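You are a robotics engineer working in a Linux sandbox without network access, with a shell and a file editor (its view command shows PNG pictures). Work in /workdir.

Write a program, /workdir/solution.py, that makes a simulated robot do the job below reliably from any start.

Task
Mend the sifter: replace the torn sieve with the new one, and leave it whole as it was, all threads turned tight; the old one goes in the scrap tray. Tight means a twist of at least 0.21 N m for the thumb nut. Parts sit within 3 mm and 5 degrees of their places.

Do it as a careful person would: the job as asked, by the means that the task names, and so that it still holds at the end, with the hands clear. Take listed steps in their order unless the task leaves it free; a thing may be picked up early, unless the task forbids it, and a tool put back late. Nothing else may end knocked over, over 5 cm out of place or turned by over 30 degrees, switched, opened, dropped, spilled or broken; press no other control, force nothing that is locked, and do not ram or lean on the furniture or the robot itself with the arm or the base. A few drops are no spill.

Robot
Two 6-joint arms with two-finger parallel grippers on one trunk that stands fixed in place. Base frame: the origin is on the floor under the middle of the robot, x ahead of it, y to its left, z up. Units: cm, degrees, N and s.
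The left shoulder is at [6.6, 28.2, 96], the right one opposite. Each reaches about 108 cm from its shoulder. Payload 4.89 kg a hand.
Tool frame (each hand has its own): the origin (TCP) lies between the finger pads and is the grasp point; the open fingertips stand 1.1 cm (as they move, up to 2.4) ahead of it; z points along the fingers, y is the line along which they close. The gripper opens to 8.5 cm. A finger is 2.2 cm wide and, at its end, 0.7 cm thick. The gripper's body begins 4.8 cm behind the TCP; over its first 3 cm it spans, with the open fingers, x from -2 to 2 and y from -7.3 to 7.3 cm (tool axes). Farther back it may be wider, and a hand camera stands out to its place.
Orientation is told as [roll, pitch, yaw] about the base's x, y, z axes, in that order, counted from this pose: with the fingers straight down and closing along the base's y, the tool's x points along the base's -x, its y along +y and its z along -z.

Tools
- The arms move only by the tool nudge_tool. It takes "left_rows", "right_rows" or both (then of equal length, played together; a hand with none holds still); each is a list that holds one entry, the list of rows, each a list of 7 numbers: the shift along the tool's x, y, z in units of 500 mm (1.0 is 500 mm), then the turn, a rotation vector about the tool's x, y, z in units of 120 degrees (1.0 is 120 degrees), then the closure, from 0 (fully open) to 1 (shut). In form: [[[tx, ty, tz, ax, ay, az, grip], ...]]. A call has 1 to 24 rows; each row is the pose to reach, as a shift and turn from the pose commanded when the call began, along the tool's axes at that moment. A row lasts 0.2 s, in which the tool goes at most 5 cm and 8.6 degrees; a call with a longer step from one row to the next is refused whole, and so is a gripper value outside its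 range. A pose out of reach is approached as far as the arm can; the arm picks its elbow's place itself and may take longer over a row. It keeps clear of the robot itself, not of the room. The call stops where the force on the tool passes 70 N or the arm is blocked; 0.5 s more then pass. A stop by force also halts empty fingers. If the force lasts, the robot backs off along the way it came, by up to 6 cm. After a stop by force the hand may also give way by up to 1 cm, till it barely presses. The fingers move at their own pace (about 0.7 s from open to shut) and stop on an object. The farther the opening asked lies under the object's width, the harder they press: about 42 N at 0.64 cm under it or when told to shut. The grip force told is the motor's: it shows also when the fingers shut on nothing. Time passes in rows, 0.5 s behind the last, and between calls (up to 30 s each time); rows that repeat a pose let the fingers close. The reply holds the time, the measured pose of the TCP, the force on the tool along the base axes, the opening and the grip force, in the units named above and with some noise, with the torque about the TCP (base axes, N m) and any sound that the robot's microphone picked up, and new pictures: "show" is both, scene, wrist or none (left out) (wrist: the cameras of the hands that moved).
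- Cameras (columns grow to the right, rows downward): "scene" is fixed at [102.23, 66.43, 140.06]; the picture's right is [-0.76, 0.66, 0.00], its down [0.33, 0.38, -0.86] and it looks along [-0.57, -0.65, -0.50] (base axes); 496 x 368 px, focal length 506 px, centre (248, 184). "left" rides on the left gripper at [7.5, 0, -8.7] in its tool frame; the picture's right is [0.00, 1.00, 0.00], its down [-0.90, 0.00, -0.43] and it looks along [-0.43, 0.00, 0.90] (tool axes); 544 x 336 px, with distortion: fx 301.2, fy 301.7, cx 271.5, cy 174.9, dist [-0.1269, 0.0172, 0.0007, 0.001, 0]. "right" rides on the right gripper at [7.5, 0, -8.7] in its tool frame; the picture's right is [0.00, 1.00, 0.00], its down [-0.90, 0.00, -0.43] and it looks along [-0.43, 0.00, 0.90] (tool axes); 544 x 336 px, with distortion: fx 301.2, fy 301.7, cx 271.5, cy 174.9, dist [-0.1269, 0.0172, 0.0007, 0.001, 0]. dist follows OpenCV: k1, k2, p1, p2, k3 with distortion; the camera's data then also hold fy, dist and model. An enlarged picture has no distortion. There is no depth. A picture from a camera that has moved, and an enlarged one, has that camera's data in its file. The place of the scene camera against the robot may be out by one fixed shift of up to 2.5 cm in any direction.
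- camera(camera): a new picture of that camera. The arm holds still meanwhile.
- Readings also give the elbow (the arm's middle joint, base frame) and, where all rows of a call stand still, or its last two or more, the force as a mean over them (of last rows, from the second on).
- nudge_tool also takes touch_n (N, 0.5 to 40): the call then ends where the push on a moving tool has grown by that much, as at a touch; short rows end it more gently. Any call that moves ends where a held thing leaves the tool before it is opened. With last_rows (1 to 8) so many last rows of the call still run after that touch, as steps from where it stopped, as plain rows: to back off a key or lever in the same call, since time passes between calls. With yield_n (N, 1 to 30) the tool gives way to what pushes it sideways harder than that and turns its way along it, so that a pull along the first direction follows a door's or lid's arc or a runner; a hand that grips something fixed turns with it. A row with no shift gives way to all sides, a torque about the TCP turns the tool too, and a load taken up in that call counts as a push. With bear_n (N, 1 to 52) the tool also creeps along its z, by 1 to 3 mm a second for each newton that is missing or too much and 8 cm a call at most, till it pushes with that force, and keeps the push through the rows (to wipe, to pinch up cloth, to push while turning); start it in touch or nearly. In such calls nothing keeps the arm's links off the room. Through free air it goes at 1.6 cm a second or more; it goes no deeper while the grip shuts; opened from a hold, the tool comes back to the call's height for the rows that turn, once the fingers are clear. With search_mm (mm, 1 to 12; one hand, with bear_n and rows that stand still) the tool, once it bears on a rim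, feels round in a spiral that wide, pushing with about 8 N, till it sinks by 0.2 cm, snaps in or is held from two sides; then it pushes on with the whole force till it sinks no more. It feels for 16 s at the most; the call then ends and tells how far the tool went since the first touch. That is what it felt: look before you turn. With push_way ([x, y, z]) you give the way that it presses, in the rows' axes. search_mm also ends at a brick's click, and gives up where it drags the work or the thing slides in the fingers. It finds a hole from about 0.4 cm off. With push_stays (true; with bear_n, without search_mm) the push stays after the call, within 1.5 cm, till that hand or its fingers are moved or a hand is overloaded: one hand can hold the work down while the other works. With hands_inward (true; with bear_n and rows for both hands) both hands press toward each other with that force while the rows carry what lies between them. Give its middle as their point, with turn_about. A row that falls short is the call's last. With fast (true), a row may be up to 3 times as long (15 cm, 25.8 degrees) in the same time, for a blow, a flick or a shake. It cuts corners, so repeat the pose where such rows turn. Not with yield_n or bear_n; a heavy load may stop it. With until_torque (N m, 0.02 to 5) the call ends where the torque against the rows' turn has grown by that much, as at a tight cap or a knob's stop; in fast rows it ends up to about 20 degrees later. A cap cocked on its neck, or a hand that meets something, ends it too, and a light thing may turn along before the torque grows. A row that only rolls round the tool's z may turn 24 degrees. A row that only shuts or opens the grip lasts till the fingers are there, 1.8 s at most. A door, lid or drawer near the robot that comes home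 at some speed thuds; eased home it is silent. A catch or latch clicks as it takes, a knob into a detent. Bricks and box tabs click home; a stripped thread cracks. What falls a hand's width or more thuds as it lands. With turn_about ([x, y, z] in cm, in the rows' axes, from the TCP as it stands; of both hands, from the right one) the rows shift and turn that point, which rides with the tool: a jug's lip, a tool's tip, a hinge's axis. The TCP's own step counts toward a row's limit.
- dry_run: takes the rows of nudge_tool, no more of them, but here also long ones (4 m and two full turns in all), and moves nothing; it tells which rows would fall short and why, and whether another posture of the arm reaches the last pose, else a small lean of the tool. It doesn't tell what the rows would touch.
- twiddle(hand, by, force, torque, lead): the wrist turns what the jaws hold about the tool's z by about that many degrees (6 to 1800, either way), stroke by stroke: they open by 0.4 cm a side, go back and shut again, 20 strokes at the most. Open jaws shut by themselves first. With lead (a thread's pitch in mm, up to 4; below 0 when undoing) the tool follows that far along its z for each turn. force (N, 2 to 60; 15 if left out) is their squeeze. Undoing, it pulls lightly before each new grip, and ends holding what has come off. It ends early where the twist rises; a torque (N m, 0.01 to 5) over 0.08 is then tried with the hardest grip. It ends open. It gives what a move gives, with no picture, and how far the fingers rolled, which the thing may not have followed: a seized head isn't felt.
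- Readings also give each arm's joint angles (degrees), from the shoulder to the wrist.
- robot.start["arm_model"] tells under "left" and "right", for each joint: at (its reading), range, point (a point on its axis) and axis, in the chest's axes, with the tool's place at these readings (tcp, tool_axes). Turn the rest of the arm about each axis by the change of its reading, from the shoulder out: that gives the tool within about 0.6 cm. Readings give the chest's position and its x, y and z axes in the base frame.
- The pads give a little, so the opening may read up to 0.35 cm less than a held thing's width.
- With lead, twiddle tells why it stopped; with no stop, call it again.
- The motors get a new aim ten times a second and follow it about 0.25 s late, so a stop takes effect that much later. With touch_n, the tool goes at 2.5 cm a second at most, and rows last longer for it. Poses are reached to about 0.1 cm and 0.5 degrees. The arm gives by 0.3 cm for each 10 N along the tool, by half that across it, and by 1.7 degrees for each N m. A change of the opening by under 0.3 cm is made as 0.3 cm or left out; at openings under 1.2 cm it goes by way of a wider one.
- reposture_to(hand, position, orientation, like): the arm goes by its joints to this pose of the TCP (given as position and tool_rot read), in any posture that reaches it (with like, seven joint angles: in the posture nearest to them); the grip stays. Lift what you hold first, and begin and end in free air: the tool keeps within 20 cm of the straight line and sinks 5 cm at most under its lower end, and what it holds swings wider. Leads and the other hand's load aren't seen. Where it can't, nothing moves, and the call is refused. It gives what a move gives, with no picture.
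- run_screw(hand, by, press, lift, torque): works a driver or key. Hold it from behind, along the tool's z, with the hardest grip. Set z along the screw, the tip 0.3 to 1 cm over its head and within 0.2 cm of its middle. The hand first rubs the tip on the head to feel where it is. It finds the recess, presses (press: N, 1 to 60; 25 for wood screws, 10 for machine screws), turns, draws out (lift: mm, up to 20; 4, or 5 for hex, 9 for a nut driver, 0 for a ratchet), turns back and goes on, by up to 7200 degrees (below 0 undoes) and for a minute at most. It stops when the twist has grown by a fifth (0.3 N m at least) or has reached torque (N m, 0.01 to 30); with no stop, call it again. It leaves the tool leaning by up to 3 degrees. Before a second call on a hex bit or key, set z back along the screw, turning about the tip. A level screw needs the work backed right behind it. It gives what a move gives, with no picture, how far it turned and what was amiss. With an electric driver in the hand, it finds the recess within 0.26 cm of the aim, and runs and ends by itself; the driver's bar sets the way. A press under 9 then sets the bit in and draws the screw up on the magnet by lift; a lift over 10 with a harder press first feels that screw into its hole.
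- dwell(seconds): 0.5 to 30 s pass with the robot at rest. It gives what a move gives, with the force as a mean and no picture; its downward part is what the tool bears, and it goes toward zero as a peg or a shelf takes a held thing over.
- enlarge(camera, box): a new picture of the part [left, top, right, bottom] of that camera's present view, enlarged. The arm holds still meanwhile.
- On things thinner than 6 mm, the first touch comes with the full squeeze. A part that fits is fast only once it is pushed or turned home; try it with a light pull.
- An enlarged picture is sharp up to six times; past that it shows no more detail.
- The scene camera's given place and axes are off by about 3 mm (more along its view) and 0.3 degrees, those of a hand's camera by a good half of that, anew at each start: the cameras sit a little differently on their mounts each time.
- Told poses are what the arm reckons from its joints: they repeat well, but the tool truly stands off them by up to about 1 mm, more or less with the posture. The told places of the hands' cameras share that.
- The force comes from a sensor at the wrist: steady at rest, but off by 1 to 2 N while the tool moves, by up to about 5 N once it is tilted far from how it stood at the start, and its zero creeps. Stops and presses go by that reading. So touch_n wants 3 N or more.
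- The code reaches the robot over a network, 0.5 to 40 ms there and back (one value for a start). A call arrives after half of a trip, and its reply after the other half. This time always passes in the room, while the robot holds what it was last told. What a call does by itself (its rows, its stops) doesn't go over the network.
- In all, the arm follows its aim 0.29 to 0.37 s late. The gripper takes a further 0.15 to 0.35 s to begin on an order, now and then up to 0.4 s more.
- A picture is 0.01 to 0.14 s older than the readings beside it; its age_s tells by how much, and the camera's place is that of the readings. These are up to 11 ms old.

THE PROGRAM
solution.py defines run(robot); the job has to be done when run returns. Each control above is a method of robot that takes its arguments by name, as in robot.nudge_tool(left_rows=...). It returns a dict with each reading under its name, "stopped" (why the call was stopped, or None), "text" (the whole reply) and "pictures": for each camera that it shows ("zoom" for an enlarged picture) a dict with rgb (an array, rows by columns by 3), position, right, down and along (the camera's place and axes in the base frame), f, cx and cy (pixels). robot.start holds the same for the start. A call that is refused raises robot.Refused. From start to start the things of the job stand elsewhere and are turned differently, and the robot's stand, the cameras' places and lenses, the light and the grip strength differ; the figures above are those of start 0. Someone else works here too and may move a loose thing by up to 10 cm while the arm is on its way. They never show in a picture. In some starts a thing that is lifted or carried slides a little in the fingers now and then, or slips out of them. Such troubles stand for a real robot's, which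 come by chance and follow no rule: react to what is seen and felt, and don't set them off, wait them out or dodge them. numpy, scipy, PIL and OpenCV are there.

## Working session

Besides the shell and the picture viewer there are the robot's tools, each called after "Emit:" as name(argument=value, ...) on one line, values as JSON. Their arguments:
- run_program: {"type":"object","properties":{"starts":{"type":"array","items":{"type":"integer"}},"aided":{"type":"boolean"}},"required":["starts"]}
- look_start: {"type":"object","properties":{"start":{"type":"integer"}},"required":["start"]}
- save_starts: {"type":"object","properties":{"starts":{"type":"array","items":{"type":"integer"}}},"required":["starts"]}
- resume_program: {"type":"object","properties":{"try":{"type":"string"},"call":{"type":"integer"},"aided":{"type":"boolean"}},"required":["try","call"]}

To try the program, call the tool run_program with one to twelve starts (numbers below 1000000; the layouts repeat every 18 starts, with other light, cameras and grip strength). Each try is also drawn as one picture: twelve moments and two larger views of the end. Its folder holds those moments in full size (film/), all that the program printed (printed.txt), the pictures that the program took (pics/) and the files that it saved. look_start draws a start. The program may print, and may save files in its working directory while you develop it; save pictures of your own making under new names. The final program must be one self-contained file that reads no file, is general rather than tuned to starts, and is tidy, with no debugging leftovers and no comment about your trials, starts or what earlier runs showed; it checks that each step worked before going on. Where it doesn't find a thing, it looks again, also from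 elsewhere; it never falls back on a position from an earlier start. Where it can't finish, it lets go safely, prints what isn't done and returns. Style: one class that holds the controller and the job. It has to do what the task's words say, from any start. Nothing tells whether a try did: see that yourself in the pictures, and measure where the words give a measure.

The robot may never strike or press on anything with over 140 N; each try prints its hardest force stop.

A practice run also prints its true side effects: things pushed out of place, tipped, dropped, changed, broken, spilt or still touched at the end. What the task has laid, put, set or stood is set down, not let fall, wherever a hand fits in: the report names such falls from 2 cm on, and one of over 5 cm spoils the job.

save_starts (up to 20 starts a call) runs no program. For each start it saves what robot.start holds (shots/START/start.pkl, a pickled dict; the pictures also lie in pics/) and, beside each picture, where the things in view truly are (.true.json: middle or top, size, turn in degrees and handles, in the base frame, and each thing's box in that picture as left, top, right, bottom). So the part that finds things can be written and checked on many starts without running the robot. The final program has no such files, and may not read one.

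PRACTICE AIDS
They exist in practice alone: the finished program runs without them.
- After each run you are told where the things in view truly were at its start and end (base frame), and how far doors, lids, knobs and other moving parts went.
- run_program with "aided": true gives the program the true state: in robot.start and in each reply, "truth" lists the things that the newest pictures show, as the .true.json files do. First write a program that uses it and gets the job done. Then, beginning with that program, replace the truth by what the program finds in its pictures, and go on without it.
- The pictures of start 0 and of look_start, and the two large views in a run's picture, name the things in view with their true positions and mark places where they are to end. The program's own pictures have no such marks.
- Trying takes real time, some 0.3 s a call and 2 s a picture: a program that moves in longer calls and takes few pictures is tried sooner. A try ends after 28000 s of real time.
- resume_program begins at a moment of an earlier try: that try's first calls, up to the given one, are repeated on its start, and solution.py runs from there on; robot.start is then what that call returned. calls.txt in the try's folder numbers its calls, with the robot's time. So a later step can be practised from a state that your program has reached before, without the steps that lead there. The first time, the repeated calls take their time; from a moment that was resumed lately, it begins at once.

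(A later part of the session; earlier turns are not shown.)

Emit:
run_program(starts=[7018,4001,4002,4003,4004,4005,4006,4007,4008,4009,4010,4011], aided=true)

```text
start 7018: the program ran to its end; ended at 959 s after 532 calls; force stops 0; side effects: none; picture: runs/051_start7018/film.png
truly, at the start (base frame, cm): sifter stand middle [64.6, 2.9, 86.0], turned -18.0 degrees; sieve pan middle [64.6, 2.9, 79.7], turned -18.0 degrees; blue sieve middle [64.6, 2.9, 82.9], turned -18.0 degrees; new sieve middle [56.8, 32.6, 77.9], turned -139.0 degrees; red sieve middle [64.6, 2.9, 89.3], turned -18.0 degrees; sieve lid middle [64.6, 2.9, 92.2], turned -18.0 degrees; clamp bar middle [64.6, 2.9, 94.4], turned -18.0 degrees; thumb nut middle [57.0, 5.3, 95.9], turned -18.0 degrees; thumb nut middle [72.2, 0.5, 95.9], turned -18.0 degrees; torn sieve middle [64.6, 2.9, 86.1], turned -18.0 degrees; scrap tray top [83.4, -8.5, 76.4], turned -45.0 degrees
truly, at the end (base frame, cm): sifter stand middle [64.7, 2.9, 86.0], turned -19.0 degrees; sieve pan middle [64.6, 2.9, 79.7], turned -19.0 degrees; blue sieve middle [64.6, 2.9, 82.9], turned -19.0 degrees; new sieve middle [64.6, 2.9, 86.1], turned -156.0 degrees; red sieve middle [64.6, 2.9, 89.3], turned -19.0 degrees; sieve lid middle [64.6, 2.8, 92.2], turned -19.0 degrees; clamp bar middle [64.7, 2.9, 94.4], turned -20.0 degrees; thumb nut middle [57.1, 5.6, 95.9], turned 82.0 degrees; thumb nut middle [72.2, 0.3, 95.9], turned 66.0 degrees; torn sieve middle [83.2, -8.6, 78.3], turned -5.0 degrees; scrap tray top [83.4, -8.5, 76.4], turned -45.0 degrees

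start 4001: the program ran to its end; ended at 1467 s after 691 calls; force stops 0; side effects: none; picture: runs/051_start4001/film.png
truly, at the start (base frame, cm): sifter stand middle [65.0, 9.4, 86.0], turned -31.0 degrees; sieve pan middle [65.0, 9.4, 79.7], turned -31.0 degrees; blue sieve middle [65.0, 9.4, 82.9], turned -31.0 degrees; new sieve middle [49.8, 29.5, 77.9], turned -17.0 degrees; red sieve middle [65.0, 9.4, 89.3], turned -31.0 degrees; sieve lid middle [65.0, 9.4, 92.2], turned -31.0 degrees; clamp bar middle [65.0, 9.4, 94.4], turned -31.0 degrees; thumb nut middle [58.1, 13.5, 95.9], turned -31.0 degrees; thumb nut middle [71.9, 5.3, 95.9], turned -31.0 degrees; torn sieve middle [65.0, 9.4, 86.1], turned -31.0 degrees; scrap tray top [87.0, -5.0, 76.4], turned -45.0 degrees
truly, at the end (base frame, cm): sifter stand middle [65.2, 9.6, 86.0], turned -31.0 degrees; sieve pan middle [65.2, 9.5, 79.7], turned -31.0 degrees; blue sieve middle [65.2, 9.5, 82.9], turned -31.0 degrees; new sieve middle [65.2, 9.5, 86.1], turned -47.0 degrees; red sieve middle [65.2, 9.5, 89.3], turned -32.0 degrees; sieve lid middle [65.2, 9.6, 92.2], turned -27.0 degrees; clamp bar middle [65.3, 9.6, 94.4], turned -31.0 degrees; thumb nut middle [58.4, 13.7, 95.9], turned -117.0 degrees; thumb nut middle [72.1, 5.4, 95.9], turned -66.0 degrees; torn sieve middle [87.1, -5.3, 78.3], turned 5.0 degrees
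Trying again to unscrew the second nut: the second nut has slipped out of the fingers
Trying again to screw the first nut tight: the first nut has slipped out of the fingers
Trying again to screw the second nut tight: the second nut has slipped out of the fingers
Trying again to screw the second nut tight: the second nut has slipped out of the fingers
Trying again to turn the second nut over: the second nut is not seen in its place
Trying again to turn the second nut over: the second nut has slipped out of the fingers
Trying again to turn the second nut over: the second nut has slipped out of the fingers
Trying again to turn the second nut over: the second nut has slipped out of the fingers
Trying again to screw the second nut tight: the second nut had to be turned over
Trying again to screw the second nut tight: the second nut had to be turned over
Trying again to screw the second nut tight: the second nut had to be turned over

start 4002: the program ran to its end; ended at 2003 s after 709 calls; force stops 0; side effects: sieve torn was dropped, not set down; picture: runs/051_start4002/film.png
truly, at the start (base frame, cm): sifter stand middle [74.5, 17.3, 86.0], turned -101.0 degrees; sieve pan middle [74.5, 17.3, 79.7], turned -101.0 degrees; blue sieve middle [74.5, 17.3, 82.9], turned -101.0 degrees; new sieve middle [66.9, 40.7, 77.9], turned -91.0 degrees; red sieve middle [74.5, 17.3, 89.3], turned -101.0 degrees; sieve lid middle [74.5, 17.3, 92.2], turned -101.0 degrees; clamp bar middle [74.5, 17.3, 94.4], turned -101.0 degrees; thumb nut middle [76.0, 25.2, 95.9], turned -101.0 degrees; thumb nut middle [73.0, 9.5, 95.9], turned -101.0 degrees; torn sieve middle [74.5, 17.3, 86.1], turned -101.0 degrees; scrap tray top [101.1, -5.0, 76.4], turned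 -45.0 degrees
truly, at the end (base frame, cm): 
Trying again to unscrew the first nut: the first nut has slipped out of the fingers
Trying again to unscrew the first nut: the first nut has slipped out of the fingers
Trying again to unscrew the first nut: the first nut has slipped out of the fingers
Trying again to unscrew the first nut: the first nut has slipped out of the fingers
Trying again to unscrew the second nut: the second nut has slipped out of the fingers
Trying again to put the torn sieve in the tray: the torn sieve has slipped out of the fingers
Trying again to put the torn sieve in the tray: the torn sieve is not where it was
Trying again to put the torn sieve in the tray: no grip suits the torn sieve and its spot
Trying again to put the torn sieve in the tray: the torn sieve is not where it was
Trying again to put the torn sieve in the tray: the torn sieve shows in too few pictures
Trying again to put the torn sieve in the tray: the torn sieve shows in too few pictures
Trying again to put the torn sieve in the tray: the torn sieve is not where it was
Trying again to put the torn sieve in the tray: the torn sieve is not where it was
Trying again to put the torn sieve in the tray: the torn sieve is not where it was
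Trying again to put the torn sieve in the tray: the views of the torn sieve disagree
Trying again to put the torn sieve in the tray: the torn sieve is not where it was
Trying again to put the torn sieve in the tray: the torn sieve is not where it was
Trying again to put the torn sieve in the tray: the torn sieve is not where it was
Trying again to put the torn sieve in the tray: no grip suits the torn sieve and its spot
Trying again to put the torn sieve in the tray: the fingers do not get round the torn sieve
Giving up: could not put the torn sieve in the tray. Not done: put the torn sieve in the tray; put on the new sieve; put on the upper sieve; put on the lid; put on the clamp bar; screw the first nut tight; screw the second nut tight

start 4003: the program ran to its end; ended at 1177 s after 294 calls; force stops 0; side effects: none; picture: runs/051_start4003/film.png
truly, at the start (base frame, cm): sifter stand middle [80.9, 12.7, 86.0], turned -100.0 degrees; sieve pan middle [80.9, 12.7, 79.7], turned -100.0 degrees; blue sieve middle [80.9, 12.7, 82.9], turned -100.0 degrees; new sieve middle [61.4, 25.7, 77.9], turned -5.0 degrees; red sieve middle [80.9, 12.7, 89.3], turned -100.0 degrees; sieve lid middle [80.9, 12.7, 92.2], turned -100.0 degrees; clamp bar middle [80.9, 12.7, 94.4], turned -100.0 degrees; thumb nut middle [82.3, 20.6, 95.9], turned -100.0 degrees; thumb nut middle [79.5, 4.8, 95.9], turned -100.0 degrees; torn sieve middle [80.9, 12.7, 86.1], turned -100.0 degrees; scrap tray top [101.1, -5.0, 76.4], turned -45.0 degrees
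truly, at the end (base frame, cm): 
Trying again to unscrew the first nut: the first nut has slipped out of the fingers
Trying again to unscrew the second nut: the second nut has slipped out of the fingers
Trying again to take off the clamp bar: the clamp bar has slipped out of the fingers
Trying again to take off the clamp bar: no grip suits the clamp bar and its spot
Trying again to take off the clamp bar: no grip suits the clamp bar and its spot
Trying again to take off the clamp bar: no grip suits the clamp bar and its spot
Trying again to take off the clamp bar: no grip suits the clamp bar and its spot
Trying again to take off the clamp bar: no grip suits the clamp bar and its spot
Trying again to take off the clamp bar: no grip suits the clamp bar and its spot
Trying again to take off the clamp bar: no grip suits the clamp bar and its spot
Trying again to take off the clamp bar: no grip suits the clamp bar and its spot
Trying again to take off the clamp bar: no grip suits the clamp bar and its spot
Trying again to take off the clamp bar: no grip suits the clamp bar and its spot
Trying again to take off the clamp bar: no grip suits the clamp bar and its spot
Trying again to take off the clamp bar: no grip suits the clamp bar and its spot
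Trying again to take off the clamp bar: no grip suits the clamp bar and its spot
Trying again to take off the clamp bar: no grip suits the clamp bar and its spot
Giving up: could not take off the clamp bar. Not done: take off the clamp bar; take off the lid; take off the upper sieve; put the torn sieve in the tray; put on the new sieve; put on the upper sieve; put on the lid; put on the clamp bar; screw the first nut tight; screw the second nut tight

start 4004: the program ran to its end; ended at 1825 s after 649 calls; force stops 0; side effects: none; picture: runs/051_start4004/film.png
truly, at the start (base frame, cm): sifter stand middle [64.7, 14.8, 86.0], turned 3.0 degrees; sieve pan middle [64.7, 14.8, 79.7], turned 3.0 degrees; blue sieve middle [64.7, 14.8, 82.9], turned 3.0 degrees; new sieve middle [42.6, 26.3, 77.9], turned -178.0 degrees; red sieve middle [64.7, 14.8, 89.3], turned 3.0 degrees; sieve lid middle [64.7, 14.8, 92.2], turned 3.0 degrees; clamp bar middle [64.7, 14.8, 94.4], turned 3.0 degrees; thumb nut middle [56.7, 14.3, 95.9], turned 3.0 degrees; thumb nut middle [72.6, 15.2, 95.9], turned 3.0 degrees; torn sieve middle [64.7, 14.8, 86.1], turned 3.0 degrees; scrap tray top [79.9, -5.0, 76.4], turned -45.0 degrees
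truly, at the end (base frame, cm): sifter stand middle [64.6, 14.8, 86.0], turned 3.0 degrees; sieve pan middle [64.5, 14.7, 79.7], turned 3.0 degrees; blue sieve middle [64.5, 14.7, 82.9], turned 3.0 degrees; new sieve middle [64.5, 14.7, 86.1], turned -176.0 degrees; red sieve middle [64.5, 14.7, 89.3], turned 3.0 degrees; sieve lid middle [64.5, 14.7, 92.2], turned -41.0 degrees; clamp bar middle [68.0, 23.5, 76.7], turned -3.0 degrees; thumb nut middle [55.0, 30.0, 76.8], turned 98.0 degrees; thumb nut middle [65.1, 33.0, 76.8], turned -28.0 degrees; torn sieve middle [79.7, -5.0, 78.3], turned -24.0 degrees; scrap tray top [79.9, -5.0, 76.4], turned -45.0 degrees
Trying again to take off the lid: the lid has slipped out of the fingers
Trying again to put on the clamp bar: the clamp bar has slipped out of the fingers
Trying again to put on the clamp bar: the second nut has slipped out of the fingers
Trying again to put on the clamp bar: the second nut has slipped out of the fingers
Trying again to put on the clamp bar: the second nut has slipped out of the fingers
Trying again to put on the clamp bar: no grip suits the clamp bar and its spot
Trying again to put on the clamp bar: no grip suits the clamp bar and its spot
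Trying again to put on the clamp bar: the second nut has slipped out of the fingers
Trying again to put on the clamp bar: no grip suits the clamp bar and its spot
Trying again to put on the clamp bar: no grip suits the clamp bar and its spot
Trying again to put on the clamp bar: no grip suits the clamp bar and its spot
Trying again to put on the clamp bar: no grip suits the clamp bar and its spot
Trying again to put on the clamp bar: no grip suits the clamp bar and its spot
Trying again to put on the clamp bar: no grip suits the clamp bar and its spot
Trying again to put on the clamp bar: no grip suits the clamp bar and its spot
Trying again to put on the clamp bar: no grip suits the clamp bar and its spot
Giving up: could not put on the clamp bar. Not done: put on the clamp bar; screw the first nut tight; screw the second nut tight

start 4005: the program ran to its end; ended at 772 s after 145 calls; force stops 0; side effects: none; picture: runs/051_start4005/film.png
truly, at the start (base frame, cm): sifter stand middle [86.1, 20.0, 86.0], turned -79.0 degrees; sieve pan middle [86.1, 20.0, 79.7], turned -79.0 degrees; blue sieve middle [86.1, 20.0, 82.9], turned -79.0 degrees; new sieve middle [66.0, 31.1, 77.9], turned 165.0 degrees; red sieve middle [86.1, 20.0, 89.3], turned -79.0 degrees; sieve lid middle [86.1, 20.0, 92.2], turned -79.0 degrees; clamp bar middle [86.1, 20.0, 94.4], turned -79.0 degrees; thumb nut middle [84.5, 27.9, 95.9], turned -79.0 degrees; thumb nut middle [87.6, 12.2, 95.9], turned -79.0 degrees; torn sieve middle [86.1, 20.0, 86.1], turned -79.0 degrees; scrap tray top [94.0, -5.0, 76.4], turned -45.0 degrees
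truly, at the end (base frame, cm): sifter stand middle [86.1, 20.1, 86.0], turned -79.0 degrees; sieve pan middle [86.1, 20.1, 79.7], turned -79.0 degrees; blue sieve middle [86.1, 20.1, 82.9], turned -79.0 degrees; new sieve middle [66.0, 31.1, 77.9], turned 165.0 degrees; red sieve middle [86.1, 20.1, 89.3], turned -79.0 degrees; sieve lid middle [86.1, 20.1, 92.2], turned -79.0 degrees; clamp bar middle [86.1, 20.1, 94.4], turned -79.0 degrees; thumb nut middle [86.4, 33.2, 76.8], turned -28.0 degrees; thumb nut middle [87.7, 12.2, 95.9], turned -79.0 degrees; torn sieve middle [86.1, 20.1, 86.1], turned -79.0 degrees; scrap tray top [94.0, -5.0, 76.4], turned -45.0 degrees
Trying again to unscrew the first nut: the first nut has slipped out of the fingers
Trying again to unscrew the first nut: no grip suits the first nut and its spot
Trying again to unscrew the first nut: no grip suits the first nut and its spot
Trying again to unscrew the first nut: no grip suits the first nut and its spot
Trying again to unscrew the first nut: no grip suits the first nut and its spot
Trying again to unscrew the first nut: no grip suits the first nut and its spot
Trying again to unscrew the first nut: no grip suits the first nut and its spot
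Trying again to unscrew the first nut: no grip suits the first nut and its spot
Trying again to unscrew the first nut: no grip suits the first nut and its spot
Trying again to unscrew the first nut: no grip suits the first nut and its spot
Trying again to unscrew the first nut: no grip suits the first nut and its spot
Trying again to unscrew the first nut: no grip suits the first nut and its spot
Trying again to unscrew the first nut: no grip suits the first nut and its spot
Trying again to unscrew the first nut: no grip suits the first nut and its spot
Trying again to unscrew the first nut: no grip suits the first nut and its spot
Giving up: could not unscrew the first nut. Not done: unscrew the first nut; unscrew the second nut; take off the clamp bar; take off the lid; take off the upper sieve; put the torn sieve in the tray; put on the new sieve; put on the upper sieve; put on the lid; put on the clamp bar; screw the first nut tight; screw the second nut tight

start 4006: the program ran to its end; ended at 1866 s after 768 calls; force stops 0; side effects: none; picture: runs/051_start4006/film.png
truly, at the start (base frame, cm): sifter stand middle [68.3, 19.0, 86.0], turned -4.0 degrees; sieve pan middle [68.3, 19.0, 79.7], turned -4.0 degrees; blue sieve middle [68.3, 19.0, 82.9], turned -4.0 degrees; new sieve middle [58.0, 35.9, 77.9], turned -125.0 degrees; red sieve middle [68.3, 19.0, 89.3], turned -4.0 degrees; sieve lid middle [68.3, 19.0, 92.2], turned -4.0 degrees; clamp bar middle [68.3, 19.0, 94.4], turned -4.0 degrees; thumb nut middle [60.3, 19.6, 95.9], turned -4.0 degrees; thumb nut middle [76.3, 18.4, 95.9], turned -4.0 degrees; torn sieve middle [68.3, 19.0, 86.1], turned -4.0 degrees; scrap tray top [83.4, -1.4, 76.4], turned -45.0 degrees
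truly, at the end (base frame, cm): sifter stand middle [68.3, 18.9, 86.0], turned -4.0 degrees; sieve pan middle [68.2, 18.8, 79.7], turned -4.0 degrees; blue sieve middle [68.2, 18.8, 82.9], turned -4.0 degrees; new sieve middle [68.2, 18.8, 86.2], turned -130.0 degrees; red sieve middle [68.2, 18.8, 89.5], turned 17.0 degrees; sieve lid middle [68.3, 18.8, 92.3], turned -4.0 degrees; clamp bar middle [68.3, 18.8, 95.7], turned -3.0 degrees; thumb nut middle [57.0, 33.0, 76.8], turned 55.0 degrees; thumb nut middle [72.9, 36.0, 76.8], turned 83.0 degrees; torn sieve middle [82.9, -1.7, 78.3], turned -53.0 degrees; scrap tray top [83.4, -1.4, 76.4], turned -45.0 degrees
Trying again to put the torn sieve in the tray: the torn sieve has slipped out of the fingers
Trying again to put the torn sieve in the tray: the torn sieve has slipped out of the fingers
Trying again to put the torn sieve in the tray: the torn sieve has slipped out of the fingers
Trying again to put on the upper sieve: the upper sieve is not where it was
Trying again to screw the first nut tight: the first nut has slipped out of the fingers
Trying again to screw the first nut tight: the first nut has slipped out of the fingers
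Trying again to turn the first nut over: the first nut is not seen in its place
Trying again to screw the first nut tight: the first nut had to be turned over
Trying again to screw the first nut tight: the stand has moved
Trying again to screw the first nut tight: the stand has moved
Trying again to screw the first nut tight: the stand has moved
Trying again to screw the first nut tight: the stand has moved
Trying again to screw the first nut tight: the first nut has slipped out of the fingers
Trying again to screw the first nut tight: the first nut has slipped out of the fingers
Trying again to screw the first nut tight: the first nut has slipped out of the fingers
Trying again to screw the first nut tight: the stand has moved
Trying again to screw the first nut tight: the stand has moved
Trying again to screw the first nut tight: the stand has moved
Trying again to screw the first nut tight: the first nut does not rest on its rod
Trying again to screw the first nut tight: the first nut does not rest on its rod
Giving up: could not screw the first nut tight. Not done: screw the first nut tight; screw the second nut tight

start 4007: the program ran to its end; ended at 1929 s after 810 calls; force stops 0; side effects: none; picture: runs/051_start4007/film.png
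truly, at the start (base frame, cm): sifter stand middle [76.6, -0.6, 86.0], turned -30.0 degrees; sieve pan middle [76.6, -0.6, 79.7], turned -30.0 degrees; blue sieve middle [76.6, -0.6, 82.9], turned -30.0 degrees; new sieve middle [55.2, 19.7, 77.9], turned 25.0 degrees; red sieve middle [76.6, -0.6, 89.3], turned -30.0 degrees; sieve lid middle [76.6, -0.6, 92.2], turned -30.0 degrees; clamp bar middle [76.6, -0.6, 94.4], turned -30.0 degrees; thumb nut middle [69.7, 3.4, 95.9], turned -30.0 degrees; thumb nut middle [83.6, -4.7, 95.9], turned -30.0 degrees; torn sieve middle [76.6, -0.6, 86.1], turned -30.0 degrees; scrap tray top [94.0, -19.1, 76.4], turned -45.0 degrees
truly, at the end (base frame, cm): sifter stand middle [77.2, -1.6, 86.0], turned -26.0 degrees; sieve pan middle [77.2, -1.5, 79.7], turned -26.0 degrees; blue sieve middle [77.2, -1.5, 82.9], turned -26.0 degrees; new sieve middle [77.2, -1.5, 86.1], turned -11.0 degrees; red sieve middle [77.2, -1.5, 89.3], turned -26.0 degrees; sieve lid middle [77.2, -1.5, 92.2], turned -25.0 degrees; clamp bar middle [77.2, -1.6, 94.5], turned -26.0 degrees; thumb nut middle [70.0, 1.9, 96.0], turned 67.0 degrees; thumb nut middle [84.4, -5.1, 95.9], turned -103.0 degrees; torn sieve middle [93.9, -19.1, 78.3], turned -5.0 degrees
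Trying again to unscrew the first nut: the first nut has slipped out of the fingers
Trying again to unscrew the second nut: the second nut has slipped out of the fingers
Trying again to unscrew the second nut: no grip suits the second nut and its spot
Trying again to unscrew the second nut: the new sieve has slipped out of the fingers
Trying again to unscrew the second nut: no grip suits the second nut and its spot
Trying again to unscrew the second nut: no grip suits the second nut and its spot
Trying again to unscrew the second nut: no grip suits the second nut and its spot
Trying again to unscrew the second nut: no grip suits the second nut and its spot
Trying again to unscrew the second nut: the new sieve has slipped out of the fingers
Trying again to unscrew the second nut: no grip suits the second nut and its spot
Trying again to unscrew the second nut: the new sieve has slipped out of the fingers
Trying again to unscrew the second nut: the new sieve has slipped out of the fingers
Trying again to unscrew the second nut: no grip suits the second nut and its spot

start 4008: the program ran to its end; ended at 1513 s after 732 calls; force stops 0; side effects: none; picture: runs/051_start4008/film.png
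truly, at the start (base frame, cm): sifter stand middle [75.9, 15.8, 86.0], turned -59.0 degrees; sieve pan middle [75.9, 15.8, 79.7], turned -59.0 degrees; blue sieve middle [75.9, 15.8, 82.9], turned -59.0 degrees; new sieve middle [63.8, 34.9, 77.9], turned -14.0 degrees; red sieve middle [75.9, 15.8, 89.3], turned -59.0 degrees; sieve lid middle [75.9, 15.8, 92.2], turned -59.0 degrees; clamp bar middle [75.9, 15.8, 94.4], turned -59.0 degrees; thumb nut middle [71.7, 22.7, 95.9], turned -59.0 degrees; thumb nut middle [80.0, 9.0, 95.9], turned -59.0 degrees; torn sieve middle [75.9, 15.8, 86.1], turned -59.0 degrees; scrap tray top [94.0, -12.0, 76.4], turned -45.0 degrees
truly, at the end (base frame, cm): sifter stand middle [76.0, 15.9, 86.0], turned -59.0 degrees; sieve pan middle [75.9, 15.8, 79.7], turned -58.0 degrees; blue sieve middle [75.9, 15.8, 82.9], turned -58.0 degrees; new sieve middle [75.9, 15.8, 86.1], turned -73.0 degrees; red sieve middle [75.9, 15.8, 89.3], turned -58.0 degrees; sieve lid middle [75.9, 15.8, 92.2], turned -139.0 degrees; clamp bar middle [76.0, 15.9, 94.4], turned -59.0 degrees; thumb nut middle [71.8, 22.7, 95.9], turned -24.0 degrees; thumb nut middle [80.2, 9.1, 95.9], turned 28.0 degrees; torn sieve middle [93.9, -12.0, 78.3], turned -95.0 degrees; scrap tray top [94.0, -12.0, 76.4], turned -45.0 degrees
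Trying again to unscrew the first nut: the first nut has slipped out of the fingers
Trying again to unscrew the first nut: the first nut has slipped out of the fingers
Trying again to take off the upper sieve: the upper sieve has slipped out of the fingers
Trying again to put on the lid: the lid has slipped out of the fingers
Trying again to put on the clamp bar: the clamp bar does not go home
Trying again to put on the clamp bar: the clamp bar does not go home
Trying again to put on the clamp bar: the clamp bar does not go home
Trying again to screw the first nut tight: the first nut had to be turned over
Trying again to turn the first nut over: the first nut has slipped out of the fingers
Trying again to turn the first nut over: the first nut has slipped out of the fingers
Trying again to screw the first nut tight: the first nut had to be turned over
Trying again to screw the first nut tight: the first nut had to be turned over
Trying again to screw the first nut tight: the first nut had to be turned over

start 4009: the program ran to its end; ended at 2104 s after 828 calls; force stops 0; side effects: none; picture: runs/051_start4009/film.png
truly, at the start (base frame, cm): sifter stand middle [69.8, -0.8, 86.0], turned -80.0 degrees; sieve pan middle [69.8, -0.8, 79.7], turned -80.0 degrees; blue sieve middle [69.8, -0.8, 82.9], turned -80.0 degrees; new sieve middle [54.5, 25.2, 77.9], turned 78.0 degrees; red sieve middle [69.8, -0.8, 89.3], turned -80.0 degrees; sieve lid middle [69.8, -0.8, 92.2], turned -80.0 degrees; clamp bar middle [69.8, -0.8, 94.4], turned -80.0 degrees; thumb nut middle [68.3, 7.0, 95.9], turned -80.0 degrees; thumb nut middle [71.2, -8.7, 95.9], turned -80.0 degrees; torn sieve middle [69.8, -0.8, 86.1], turned -80.0 degrees; scrap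 tray top [90.5, -15.6, 76.4], turned -45.0 degrees
truly, at the end (base frame, cm): sifter stand middle [69.7, -0.9, 86.0], turned -80.0 degrees; sieve pan middle [69.6, -0.9, 79.7], turned -80.0 degrees; blue sieve middle [69.6, -0.9, 82.9], turned -80.0 degrees; new sieve middle [69.6, -0.9, 86.1], turned -2.0 degrees; red sieve middle [69.6, -0.9, 89.3], turned -78.0 degrees; sieve lid middle [69.5, -0.9, 92.2], turned -73.0 degrees; clamp bar middle [69.7, -0.9, 94.5], turned -80.0 degrees; thumb nut middle [68.2, 7.0, 96.0], turned 136.0 degrees; thumb nut middle [71.1, -8.8, 95.9], turned -36.0 degrees; torn sieve middle [90.3, -15.7, 78.3], turned -27.0 degrees; scrap tray top [90.5, -15.6, 76.4], turned -45.0 degrees
Trying again to unscrew the second nut: the second nut has slipped out of the fingers
Trying again to unscrew the second nut: no grip suits the second nut and its spot
Trying again to unscrew the second nut: no grip suits the second nut and its spot
Trying again to unscrew the second nut: no grip suits the second nut and its spot
Trying again to unscrew the second nut: no grip suits the second nut and its spot
Trying again to unscrew the second nut: the fingers have missed the second nut
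Trying again to unscrew the second nut: no grip suits the second nut and its spot
Trying again to unscrew the second nut: no grip suits the second nut and its spot
Trying again to unscrew the second nut: no grip suits the second nut and its spot
Trying again to unscrew the second nut: no grip suits the second nut and its spot
Trying again to unscrew the second nut: the second nut has slipped out of the fingers
Trying again to put the torn sieve in the tray: the torn sieve has slipped out of the fingers
Trying again to put on the upper sieve: the upper sieve does not go home
Trying again to put on the lid: the lid does not go home
Trying again to put on the lid: the lid does not go home
Trying again to screw the first nut tight: the first nut has slipped out of the fingers
Trying again to screw the first nut tight: the first nut has slipped out of the fingers
Trying again to screw the first nut tight: the first nut has slipped out of the fingers
Trying again to screw the second nut tight: the second nut had to be turned over
Trying again to screw the second nut tight: the second nut has slipped out of the fingers
Trying again to screw the second nut tight: the second nut had to be turned over

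start 4010: the program ran to its end; ended at 1041 s after 415 calls; force stops 0; side effects: none; picture: runs/051_start4010/film.png
truly, at the start (base frame, cm): sifter stand middle [77.5, 10.8, 86.0], turned -86.0 degrees; sieve pan middle [77.5, 10.8, 79.7], turned -86.0 degrees; blue sieve middle [77.5, 10.8, 82.9], turned -86.0 degrees; new sieve middle [63.2, 28.4, 77.9], turned 38.0 degrees; red sieve middle [77.5, 10.8, 89.3], turned -86.0 degrees; sieve lid middle [77.5, 10.8, 92.2], turned -86.0 degrees; clamp bar middle [77.5, 10.8, 94.4], turned -86.0 degrees; thumb nut middle [77.1, 18.8, 95.9], turned -86.0 degrees; thumb nut middle [78.0, 2.8, 95.9], turned -86.0 degrees; torn sieve middle [77.5, 10.8, 86.1], turned -86.0 degrees; scrap tray top [87.0, -12.0, 76.4], turned -45.0 degrees
truly, at the end (base frame, cm): sifter stand middle [77.6, 10.9, 86.0], turned -86.0 degrees; sieve pan middle [77.6, 10.9, 79.7], turned -86.0 degrees; blue sieve middle [77.6, 10.9, 82.9], turned -86.0 degrees; new sieve middle [63.2, 28.4, 77.9], turned 38.0 degrees; red sieve middle [52.3, 10.4, 77.9], turned -62.0 degrees; sieve lid middle [64.0, -4.0, 77.5], turned -99.0 degrees; clamp bar middle [79.0, 30.9, 76.7], turned -30.0 degrees; thumb nut middle [56.8, 2.2, 76.8], turned 123.0 degrees; thumb nut middle [45.2, 29.0, 76.8], turned -55.0 degrees; torn sieve middle [77.6, 10.9, 86.1], turned -86.0 degrees; scrap tray top [87.0, -12.0, 76.4], turned -45.0 degrees
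Trying again to take off the clamp bar: the clamp bar has slipped out of the fingers
Trying again to take off the upper sieve: the upper sieve has slipped out of the fingers
Trying again to take off the upper sieve: the fingers do not get round the upper sieve
Trying again to take off the upper sieve: the fingers do not get round the upper sieve
Trying again to take off the upper sieve: the fingers do not get round the upper sieve
Trying again to take off the upper sieve: the fingers do not get round the upper sieve
Trying again to take off the upper sieve: the fingers do not get round the upper sieve
Trying again to take off the upper sieve: the upper sieve is not where it was
Trying again to take off the upper sieve: the fingers do not get round the upper sieve
Trying again to take off the upper sieve: the fingers do not get round the upper sieve
Trying again to take off the upper sieve: the fingers do not get round the upper sieve
Trying again to take off the upper sieve: the fingers do not get round the upper sieve
Trying again to take off the upper sieve: the fingers do not get round the upper sieve
Trying again to take off the upper sieve: the fingers do not get round the upper sieve
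Trying again to take off the upper sieve: the fingers do not get round the upper sieve
Trying again to take off the upper sieve: the fingers do not get round the upper sieve
Giving up: could not take off the upper sieve. Not done: take off the upper sieve; put the torn sieve in the tray; put on the new sieve; put on the upper sieve; put on the lid; put on the clamp bar; screw the first nut tight; screw the second nut tight

start 4011: the program ran to its end; ended at 715 s after 145 calls; force stops 0; side effects: none; picture: runs/051_start4011/film.png
truly, at the start (base frame, cm): sifter stand middle [72.0, 5.2, 86.0], turned -81.0 degrees; sieve pan middle [72.0, 5.2, 79.7], turned -81.0 degrees; blue sieve middle [72.0, 5.2, 82.9], turned -81.0 degrees; new sieve middle [57.8, 24.4, 77.9], turned 155.0 degrees; red sieve middle [72.0, 5.2, 89.3], turned -81.0 degrees; sieve lid middle [72.0, 5.2, 92.2], turned -81.0 degrees; clamp bar middle [72.0, 5.2, 94.4], turned -81.0 degrees; thumb nut middle [70.7, 13.1, 95.9], turned -81.0 degrees; thumb nut middle [73.3, -2.7, 95.9], turned -81.0 degrees; torn sieve middle [72.0, 5.2, 86.1], turned -81.0 degrees; scrap tray top [94.0, -12.0, 76.4], turned -45.0 degrees
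truly, at the end (base frame, cm): sifter stand middle [71.9, 5.2, 86.0], turned -80.0 degrees; sieve pan middle [71.9, 5.2, 79.7], turned -80.0 degrees; blue sieve middle [71.9, 5.2, 82.9], turned -80.0 degrees; new sieve middle [57.8, 24.4, 77.9], turned 155.0 degrees; red sieve middle [71.9, 5.2, 89.3], turned -80.0 degrees; sieve lid middle [71.9, 5.2, 92.2], turned -80.0 degrees; clamp bar middle [71.9, 5.2, 94.4], turned -80.0 degrees; thumb nut middle [74.9, 18.9, 76.8], turned 179.0 degrees; thumb nut middle [73.3, -2.7, 95.9], turned -80.0 degrees; torn sieve middle [71.9, 5.2, 86.1], turned -80.0 degrees; scrap tray top [94.0, -12.0, 76.4], turned -45.0 degrees
Trying again to unscrew the first nut: the first nut has slipped out of the fingers
Trying again to unscrew the first nut: no grip suits the first nut and its spot
Trying again to unscrew the first nut: no grip suits the first nut and its spot
Trying again to unscrew the first nut: no grip suits the first nut and its spot
Trying again to unscrew the first nut: no grip suits the first nut and its spot
Trying again to unscrew the first nut: no grip suits the first nut and its spot
Trying again to unscrew the first nut: no grip suits the first nut and its spot
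Trying again to unscrew the first nut: no grip suits the first nut and its spot
Trying again to unscrew the first nut: no grip suits the first nut and its spot
Trying again to unscrew the first nut: no grip suits the first nut and its spot
Trying again to unscrew the first nut: no grip suits the first nut and its spot
Trying again to unscrew the first nut: no grip suits the first nut and its spot
Trying again to unscrew the first nut: no grip suits the first nut and its spot
Trying again to unscrew the first nut: no grip suits the first nut and its spot
Trying again to unscrew the first nut: no grip suits the first nut and its spot
Giving up: could not unscrew the first nut. Not done: unscrew the first nut; unscrew the second nut; take off the clamp bar; take off the lid; take off the upper sieve; put the torn sieve in the tray; put on the new sieve; put on the upper sieve; put on the lid; put on the clamp bar; screw the first nut tight; screw the second nut tight
```

```bash
cd /workdir; cp -r src /tmp/src_051; for s in 4005 4011 4003 4004 4010 4007 4009; do echo "== $s"; grep -h "DROP\|FOUND" runs/051_start$s/log.txt | sed 's/ 0\.0 0\.0 / /; s/views //' | awk '{k=$2$3$4; if ($1=="DROP" || c[k]++<3) print}' | cut -c1-190 | head -14; done
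```

```text
== 4005
  DROP first nut c87
  FOUND first nut nut <86.40 33.15 77.60|0.0 0.0 0.0> 20-21 159s thumb(86.4 33.2 76.8 y-28 t0) thumb(87.7 12.2 95.9 y-79 t0)
  FOUND first nut nut <86.36 33.16 77.60|0.0 0.0 0.0> 22-23 225s thumb(86.4 33.2 76.8 y-28 t0) thumb(87.7 12.2 95.9 y-79 t0)
  FOUND first nut nut <86.37 33.16 77.60|0.0 0.0 0.0> 24-25 232s thumb(86.4 33.2 76.8 y-28 t0) thumb(87.7 12.2 95.9 y-79 t0)
== 4011
  DROP first nut c86
  FOUND first nut upturned nut <74.97 18.97 77.60|0.0 0.0 0.0> 20-21 120s thumb(74.9 18.9 76.8 y179 t180) thumb(73.3 -2.7 95.9 y-80 t0)
  FOUND first nut upturned nut <74.99 18.97 77.60|0.0 0.0 0.0> 22-23 184s thumb(74.9 18.9 76.8 y179 t180) thumb(73.3 -2.7 95.9 y-80 t0)
  FOUND first nut upturned nut <74.97 18.98 77.60|0.0 0.0 0.0> 24-25 133s thumb(74.9 18.9 76.8 y179 t180) thumb(73.3 -2.7 95.9 y-80 t0)
== 4003
  DROP first nut c88
  FOUND first nut upturned nut <95.00 23.81 77.60|0.0 0.0 -1.1> 20-21 120s thumb(82.3 20.3 95.9 y-101 t0) thumb(95.1 23.9 76.8 y-93 t180)
  DROP second nut c174
  FOUND second nut upturned nut <82.42 27.34 77.60|0.0 0.0 -0.1> 34-35 187s thumb(82.5 27.4 76.8 y22 t180) thumb(86.1 30.0 76.8 y-92 t180)
  DROP clamp bar c208
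  FOUND clamp bar bar <97.01 13.13 77.12|0.5 1.5 82.1> 43-57 1307s clamp(81.0 12.8 94.4 y-100 t0)
  FOUND clamp bar bar <97.01 13.12 77.14|0.2 1.4 82.1> 58-59 229s clamp(81.0 12.8 94.4 y-100 t0)
  FOUND clamp bar bar <97.02 13.11 77.09|0.2 1.6 82.0> 60-61 197s clamp(81.0 12.8 94.4 y-100 t0)
== 4004
  DROP lid c190
  FOUND lid lid <75.95 24.64 79.90|1.1 14.6 60.0> 40-46 188s sieve(75.7 24.3 78.6 y15 t15)
  DROP clamp bar c341
  FOUND clamp bar bar <67.89 23.51 77.40|0.0 0.0 -3.1> 83-84 324s clamp(68.0 23.5 76.7 y-3 t0)
  DROP second nut c357
  FOUND second nut nut <79.95 28.75 77.60|0.0 0.0 0.0> 88-89 151s thumb(55.0 30.0 76.8 y98 t0) thumb(79.9 28.7 76.8 y33 t0)
  FOUND clamp bar bar <67.98 23.49 77.40|0.0 0.0 -3.1> 90-91 295s clamp(68.0 23.5 76.7 y-3 t0)
  DROP second nut c375
  FOUND second nut nut <76.58 30.11 77.60|0.0 0.0 0.0> 94-95 276s thumb(55.0 30.0 76.8 y98 t0) thumb(76.6 30.1 76.8 y36 t0)
  FOUND clamp bar bar <67.89 23.51 77.40|0.0 0.0 -3.1> 96-97 310s clamp(68.0 23.5 76.7 y-3 t0)
  DROP second nut c391
  FOUND second nut upturned nut <76.36 28.25 77.60|0.0 0.0 0.1> 100-101 232s thumb(55.0 30.0 76.8 y98 t0) thumb(76.3 28.2 76.8 y-24 t180)
  DROP second nut c458
  FOUND second nut upturned nut <64.72 33.11 77.60|0.0 0.0 0.0> 121-122 125s thumb(55.0 30.0 76.8 y98 t0) thumb(64.7 33.1 76.8 y-28 t180)
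== 4010
  DROP first nut c91
  DROP clamp bar c175
  FOUND clamp bar bar <77.67 10.94 95.09|7.8 -0.7 -86.0> 35-36 275s clamp(77.6 10.9 94.4 y-86 t0)
  DROP upper sieve c227
  FOUND upper sieve sieve <52.15 10.43 77.87|19.0 0.2 -0.3> 49-50 57s red(52.2 10.4 77.9 y-62 t180)
  FOUND upper sieve sieve <52.26 10.52 79.12|-3.5 1.8 -0.2> 54-55 113s red(52.2 10.4 77.9 y-62 t180)
  FOUND upper sieve sieve <52.26 10.72 78.54|-6.0 -6.6 0.1> 57-58 105s red(52.2 10.4 77.9 y-62 t180)
== 4007
  DROP first nut c90
  FOUND first nut nut <64.13 14.67 77.60|0.0 0.0 0.0> 21-22 172s thumb(64.1 14.6 76.8 y-103 t0) thumb(83.5 -4.7 95.9 y-31 t0)
  DROP second nut c193
  FOUND second nut nut on edge <51.95 18.17 78.98|0.0 0.0 24.4> 42-45 205s thumb(66.1 14.0 76.8 y-123 t0) thumb(80.4 -2.9 95.9 y41 t0)
  FOUND second nut nut on edge <60.84 1.77 79.83|29.7 -3.9 -179.8> 51-54 238s thumb(66.1 14.0 76.8 y-123 t0) thumb(80.4 -2.9 95.9 y41 t0)
  DROP new sieve c237
  FOUND second nut nut on edge <57.33 3.44 78.98|0.0 0.0 -101.5> 57-58 187s thumb(66.1 14.0 76.8 y-123 t0) thumb(80.4 -2.9 95.9 y41 t0)
  FOUND new sieve sieve <56.79 -0.31 79.90|0.0 0.0 0.0> 59-60 80s new(56.6 -0.4 77.9 y4 t0)
  FOUND second nut upturned nut <53.81 15.43 77.60|0.0 0.0 -150.8> 66-67 134s thumb(66.1 14.0 76.8 y-123 t0) thumb(80.4 -2.9 95.9 y41 t0)
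  FOUND second nut upturned nut <51.55 9.27 80.82|-6.7 -2.5 -60.4> 73-74 186s thumb(66.1 14.0 76.8 y-123 t0) thumb(80.4 -2.9 95.9 y41 t0)
  FOUND second nut upturned nut <55.62 18.40 80.00|7.7 -10.5 134.0> 80-81 150s thumb(66.1 14.0 76.8 y-123 t0) thumb(80.4 -2.9 95.9 y41 t0)
  DROP new sieve c348
  FOUND new sieve sieve <47.82 17.74 79.90|0.0 0.0 2.1> 93-94 59s new(47.7 17.7 77.9 y19 t0)
  DROP new sieve c389
== 4009
  DROP second nut c164
  FOUND second nut nut on edge <73.03 11.31 78.98|0.0 0.0 100.5> 34-35 143s thumb(59.0 14.2 76.8 y-43 t0) thumb(73.0 10.7 77.4 y11 t90)
  FOUND second nut nut on edge <73.00 11.28 78.98|0.0 0.0 100.6> 41-42 161s thumb(56.9 12.0 76.8 y-43 t0) thumb(73.0 10.7 77.4 y11 t90)
  FOUND second nut nut on edge <72.97 11.29 78.98|0.0 0.0 100.7> 43-44 187s thumb(56.9 12.0 76.8 y-43 t0) thumb(73.0 10.7 77.4 y11 t90)
  DROP second nut c239
  FOUND second nut upturned nut <72.72 13.67 77.60|0.0 0.0 0.0> 62-63 157s thumb(56.9 12.0 76.8 y-43 t0) thumb(72.7 13.7 76.8 y90 t180)
  DROP torn sieve c345
  FOUND torn sieve torn sieve <69.64 -1.08 88.48|3.7 -4.0 140.1> 93-94 182s torn(69.5 -1.0 86.5 y-82 t5)
  DROP first nut c523
  FOUND first nut nut <57.44 12.14 77.60|0.0 0.0 0.0> 146-147 75s thumb(57.4 12.2 76.8 y-38 t0) thumb(77.0 21.0 76.8 y91 t180)
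  DROP first nut c537
  FOUND first nut nut <60.82 24.03 77.60|0.0 0.0 2.0> 150-169 502s thumb(60.8 24.1 76.8 y-29 t0) thumb(77.0 21.0 76.8 y91 t180)
  DROP first nut c585
  FOUND first nut nut <61.92 24.07 77.60|0.0 0.0 -0.1> 172-173 58s thumb(61.9 24.1 76.8 y-36 t0) thumb(77.0 21.0 76.8 y91 t180)
```

```bash
cd /workdir; cat dev/show.py; python - <<'E'
import cv2,glob,numpy as np
out=[]
for s in (4002,4003,4004,4005,4006,4010,4011):
    im=cv2.imread(sorted(glob.glob(f'runs/051_start{s}/film/*.png'))[-1]); cv2.putText(im,str(s),(5,25),0,.9,(0,255,255),2); out.append(im)
out.append(out[0]*0); out.append(out[0]*0)
cv2.imwrite('pics/a1.png',np.vstack([np.hstack(out[i:i+3]) for i in (0,3,6)]))
E
```

```text
"""show.py run:n,n ... : logged views with a fresh fit"""
from off import *
ims=[]
for a in sys.argv[1:]:
    run,sel=a.split(':'); D={}
    for d in dets(run): D.setdefault(d[0],d)
    G={v.n:(v,sh,p) for v,sh,p in gauges(run)}
    for n in map(int,sel.split(',')):
        v=load(run,n); m.arm=SimpleNamespace(correction=np.eye(4) if v.d['cal'] else None)
        if n in D:
            _,sh,near,reach,r=D[n]; s=m.shapes[sh]; ns['GLIMPSED']=.3; r=m._detect(v,s,near,reach)[:1 if reach<3 else 3]; it=[(s,p,q) for p,q in r] or [(s,near,0)]
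        else:
            _,sh,p=G[n]; s=m.shapes[sh]; it=[(s,*m._fit(v,s,p,(0.3, 0.1, 0.3, 1.5, 4.0, 1.0)))]
        ims.append(draw(v,it,1,f'{run[-3:]} {n} {sh}'))
grid(ims,3,'pics/a1.png',(600,450))
```

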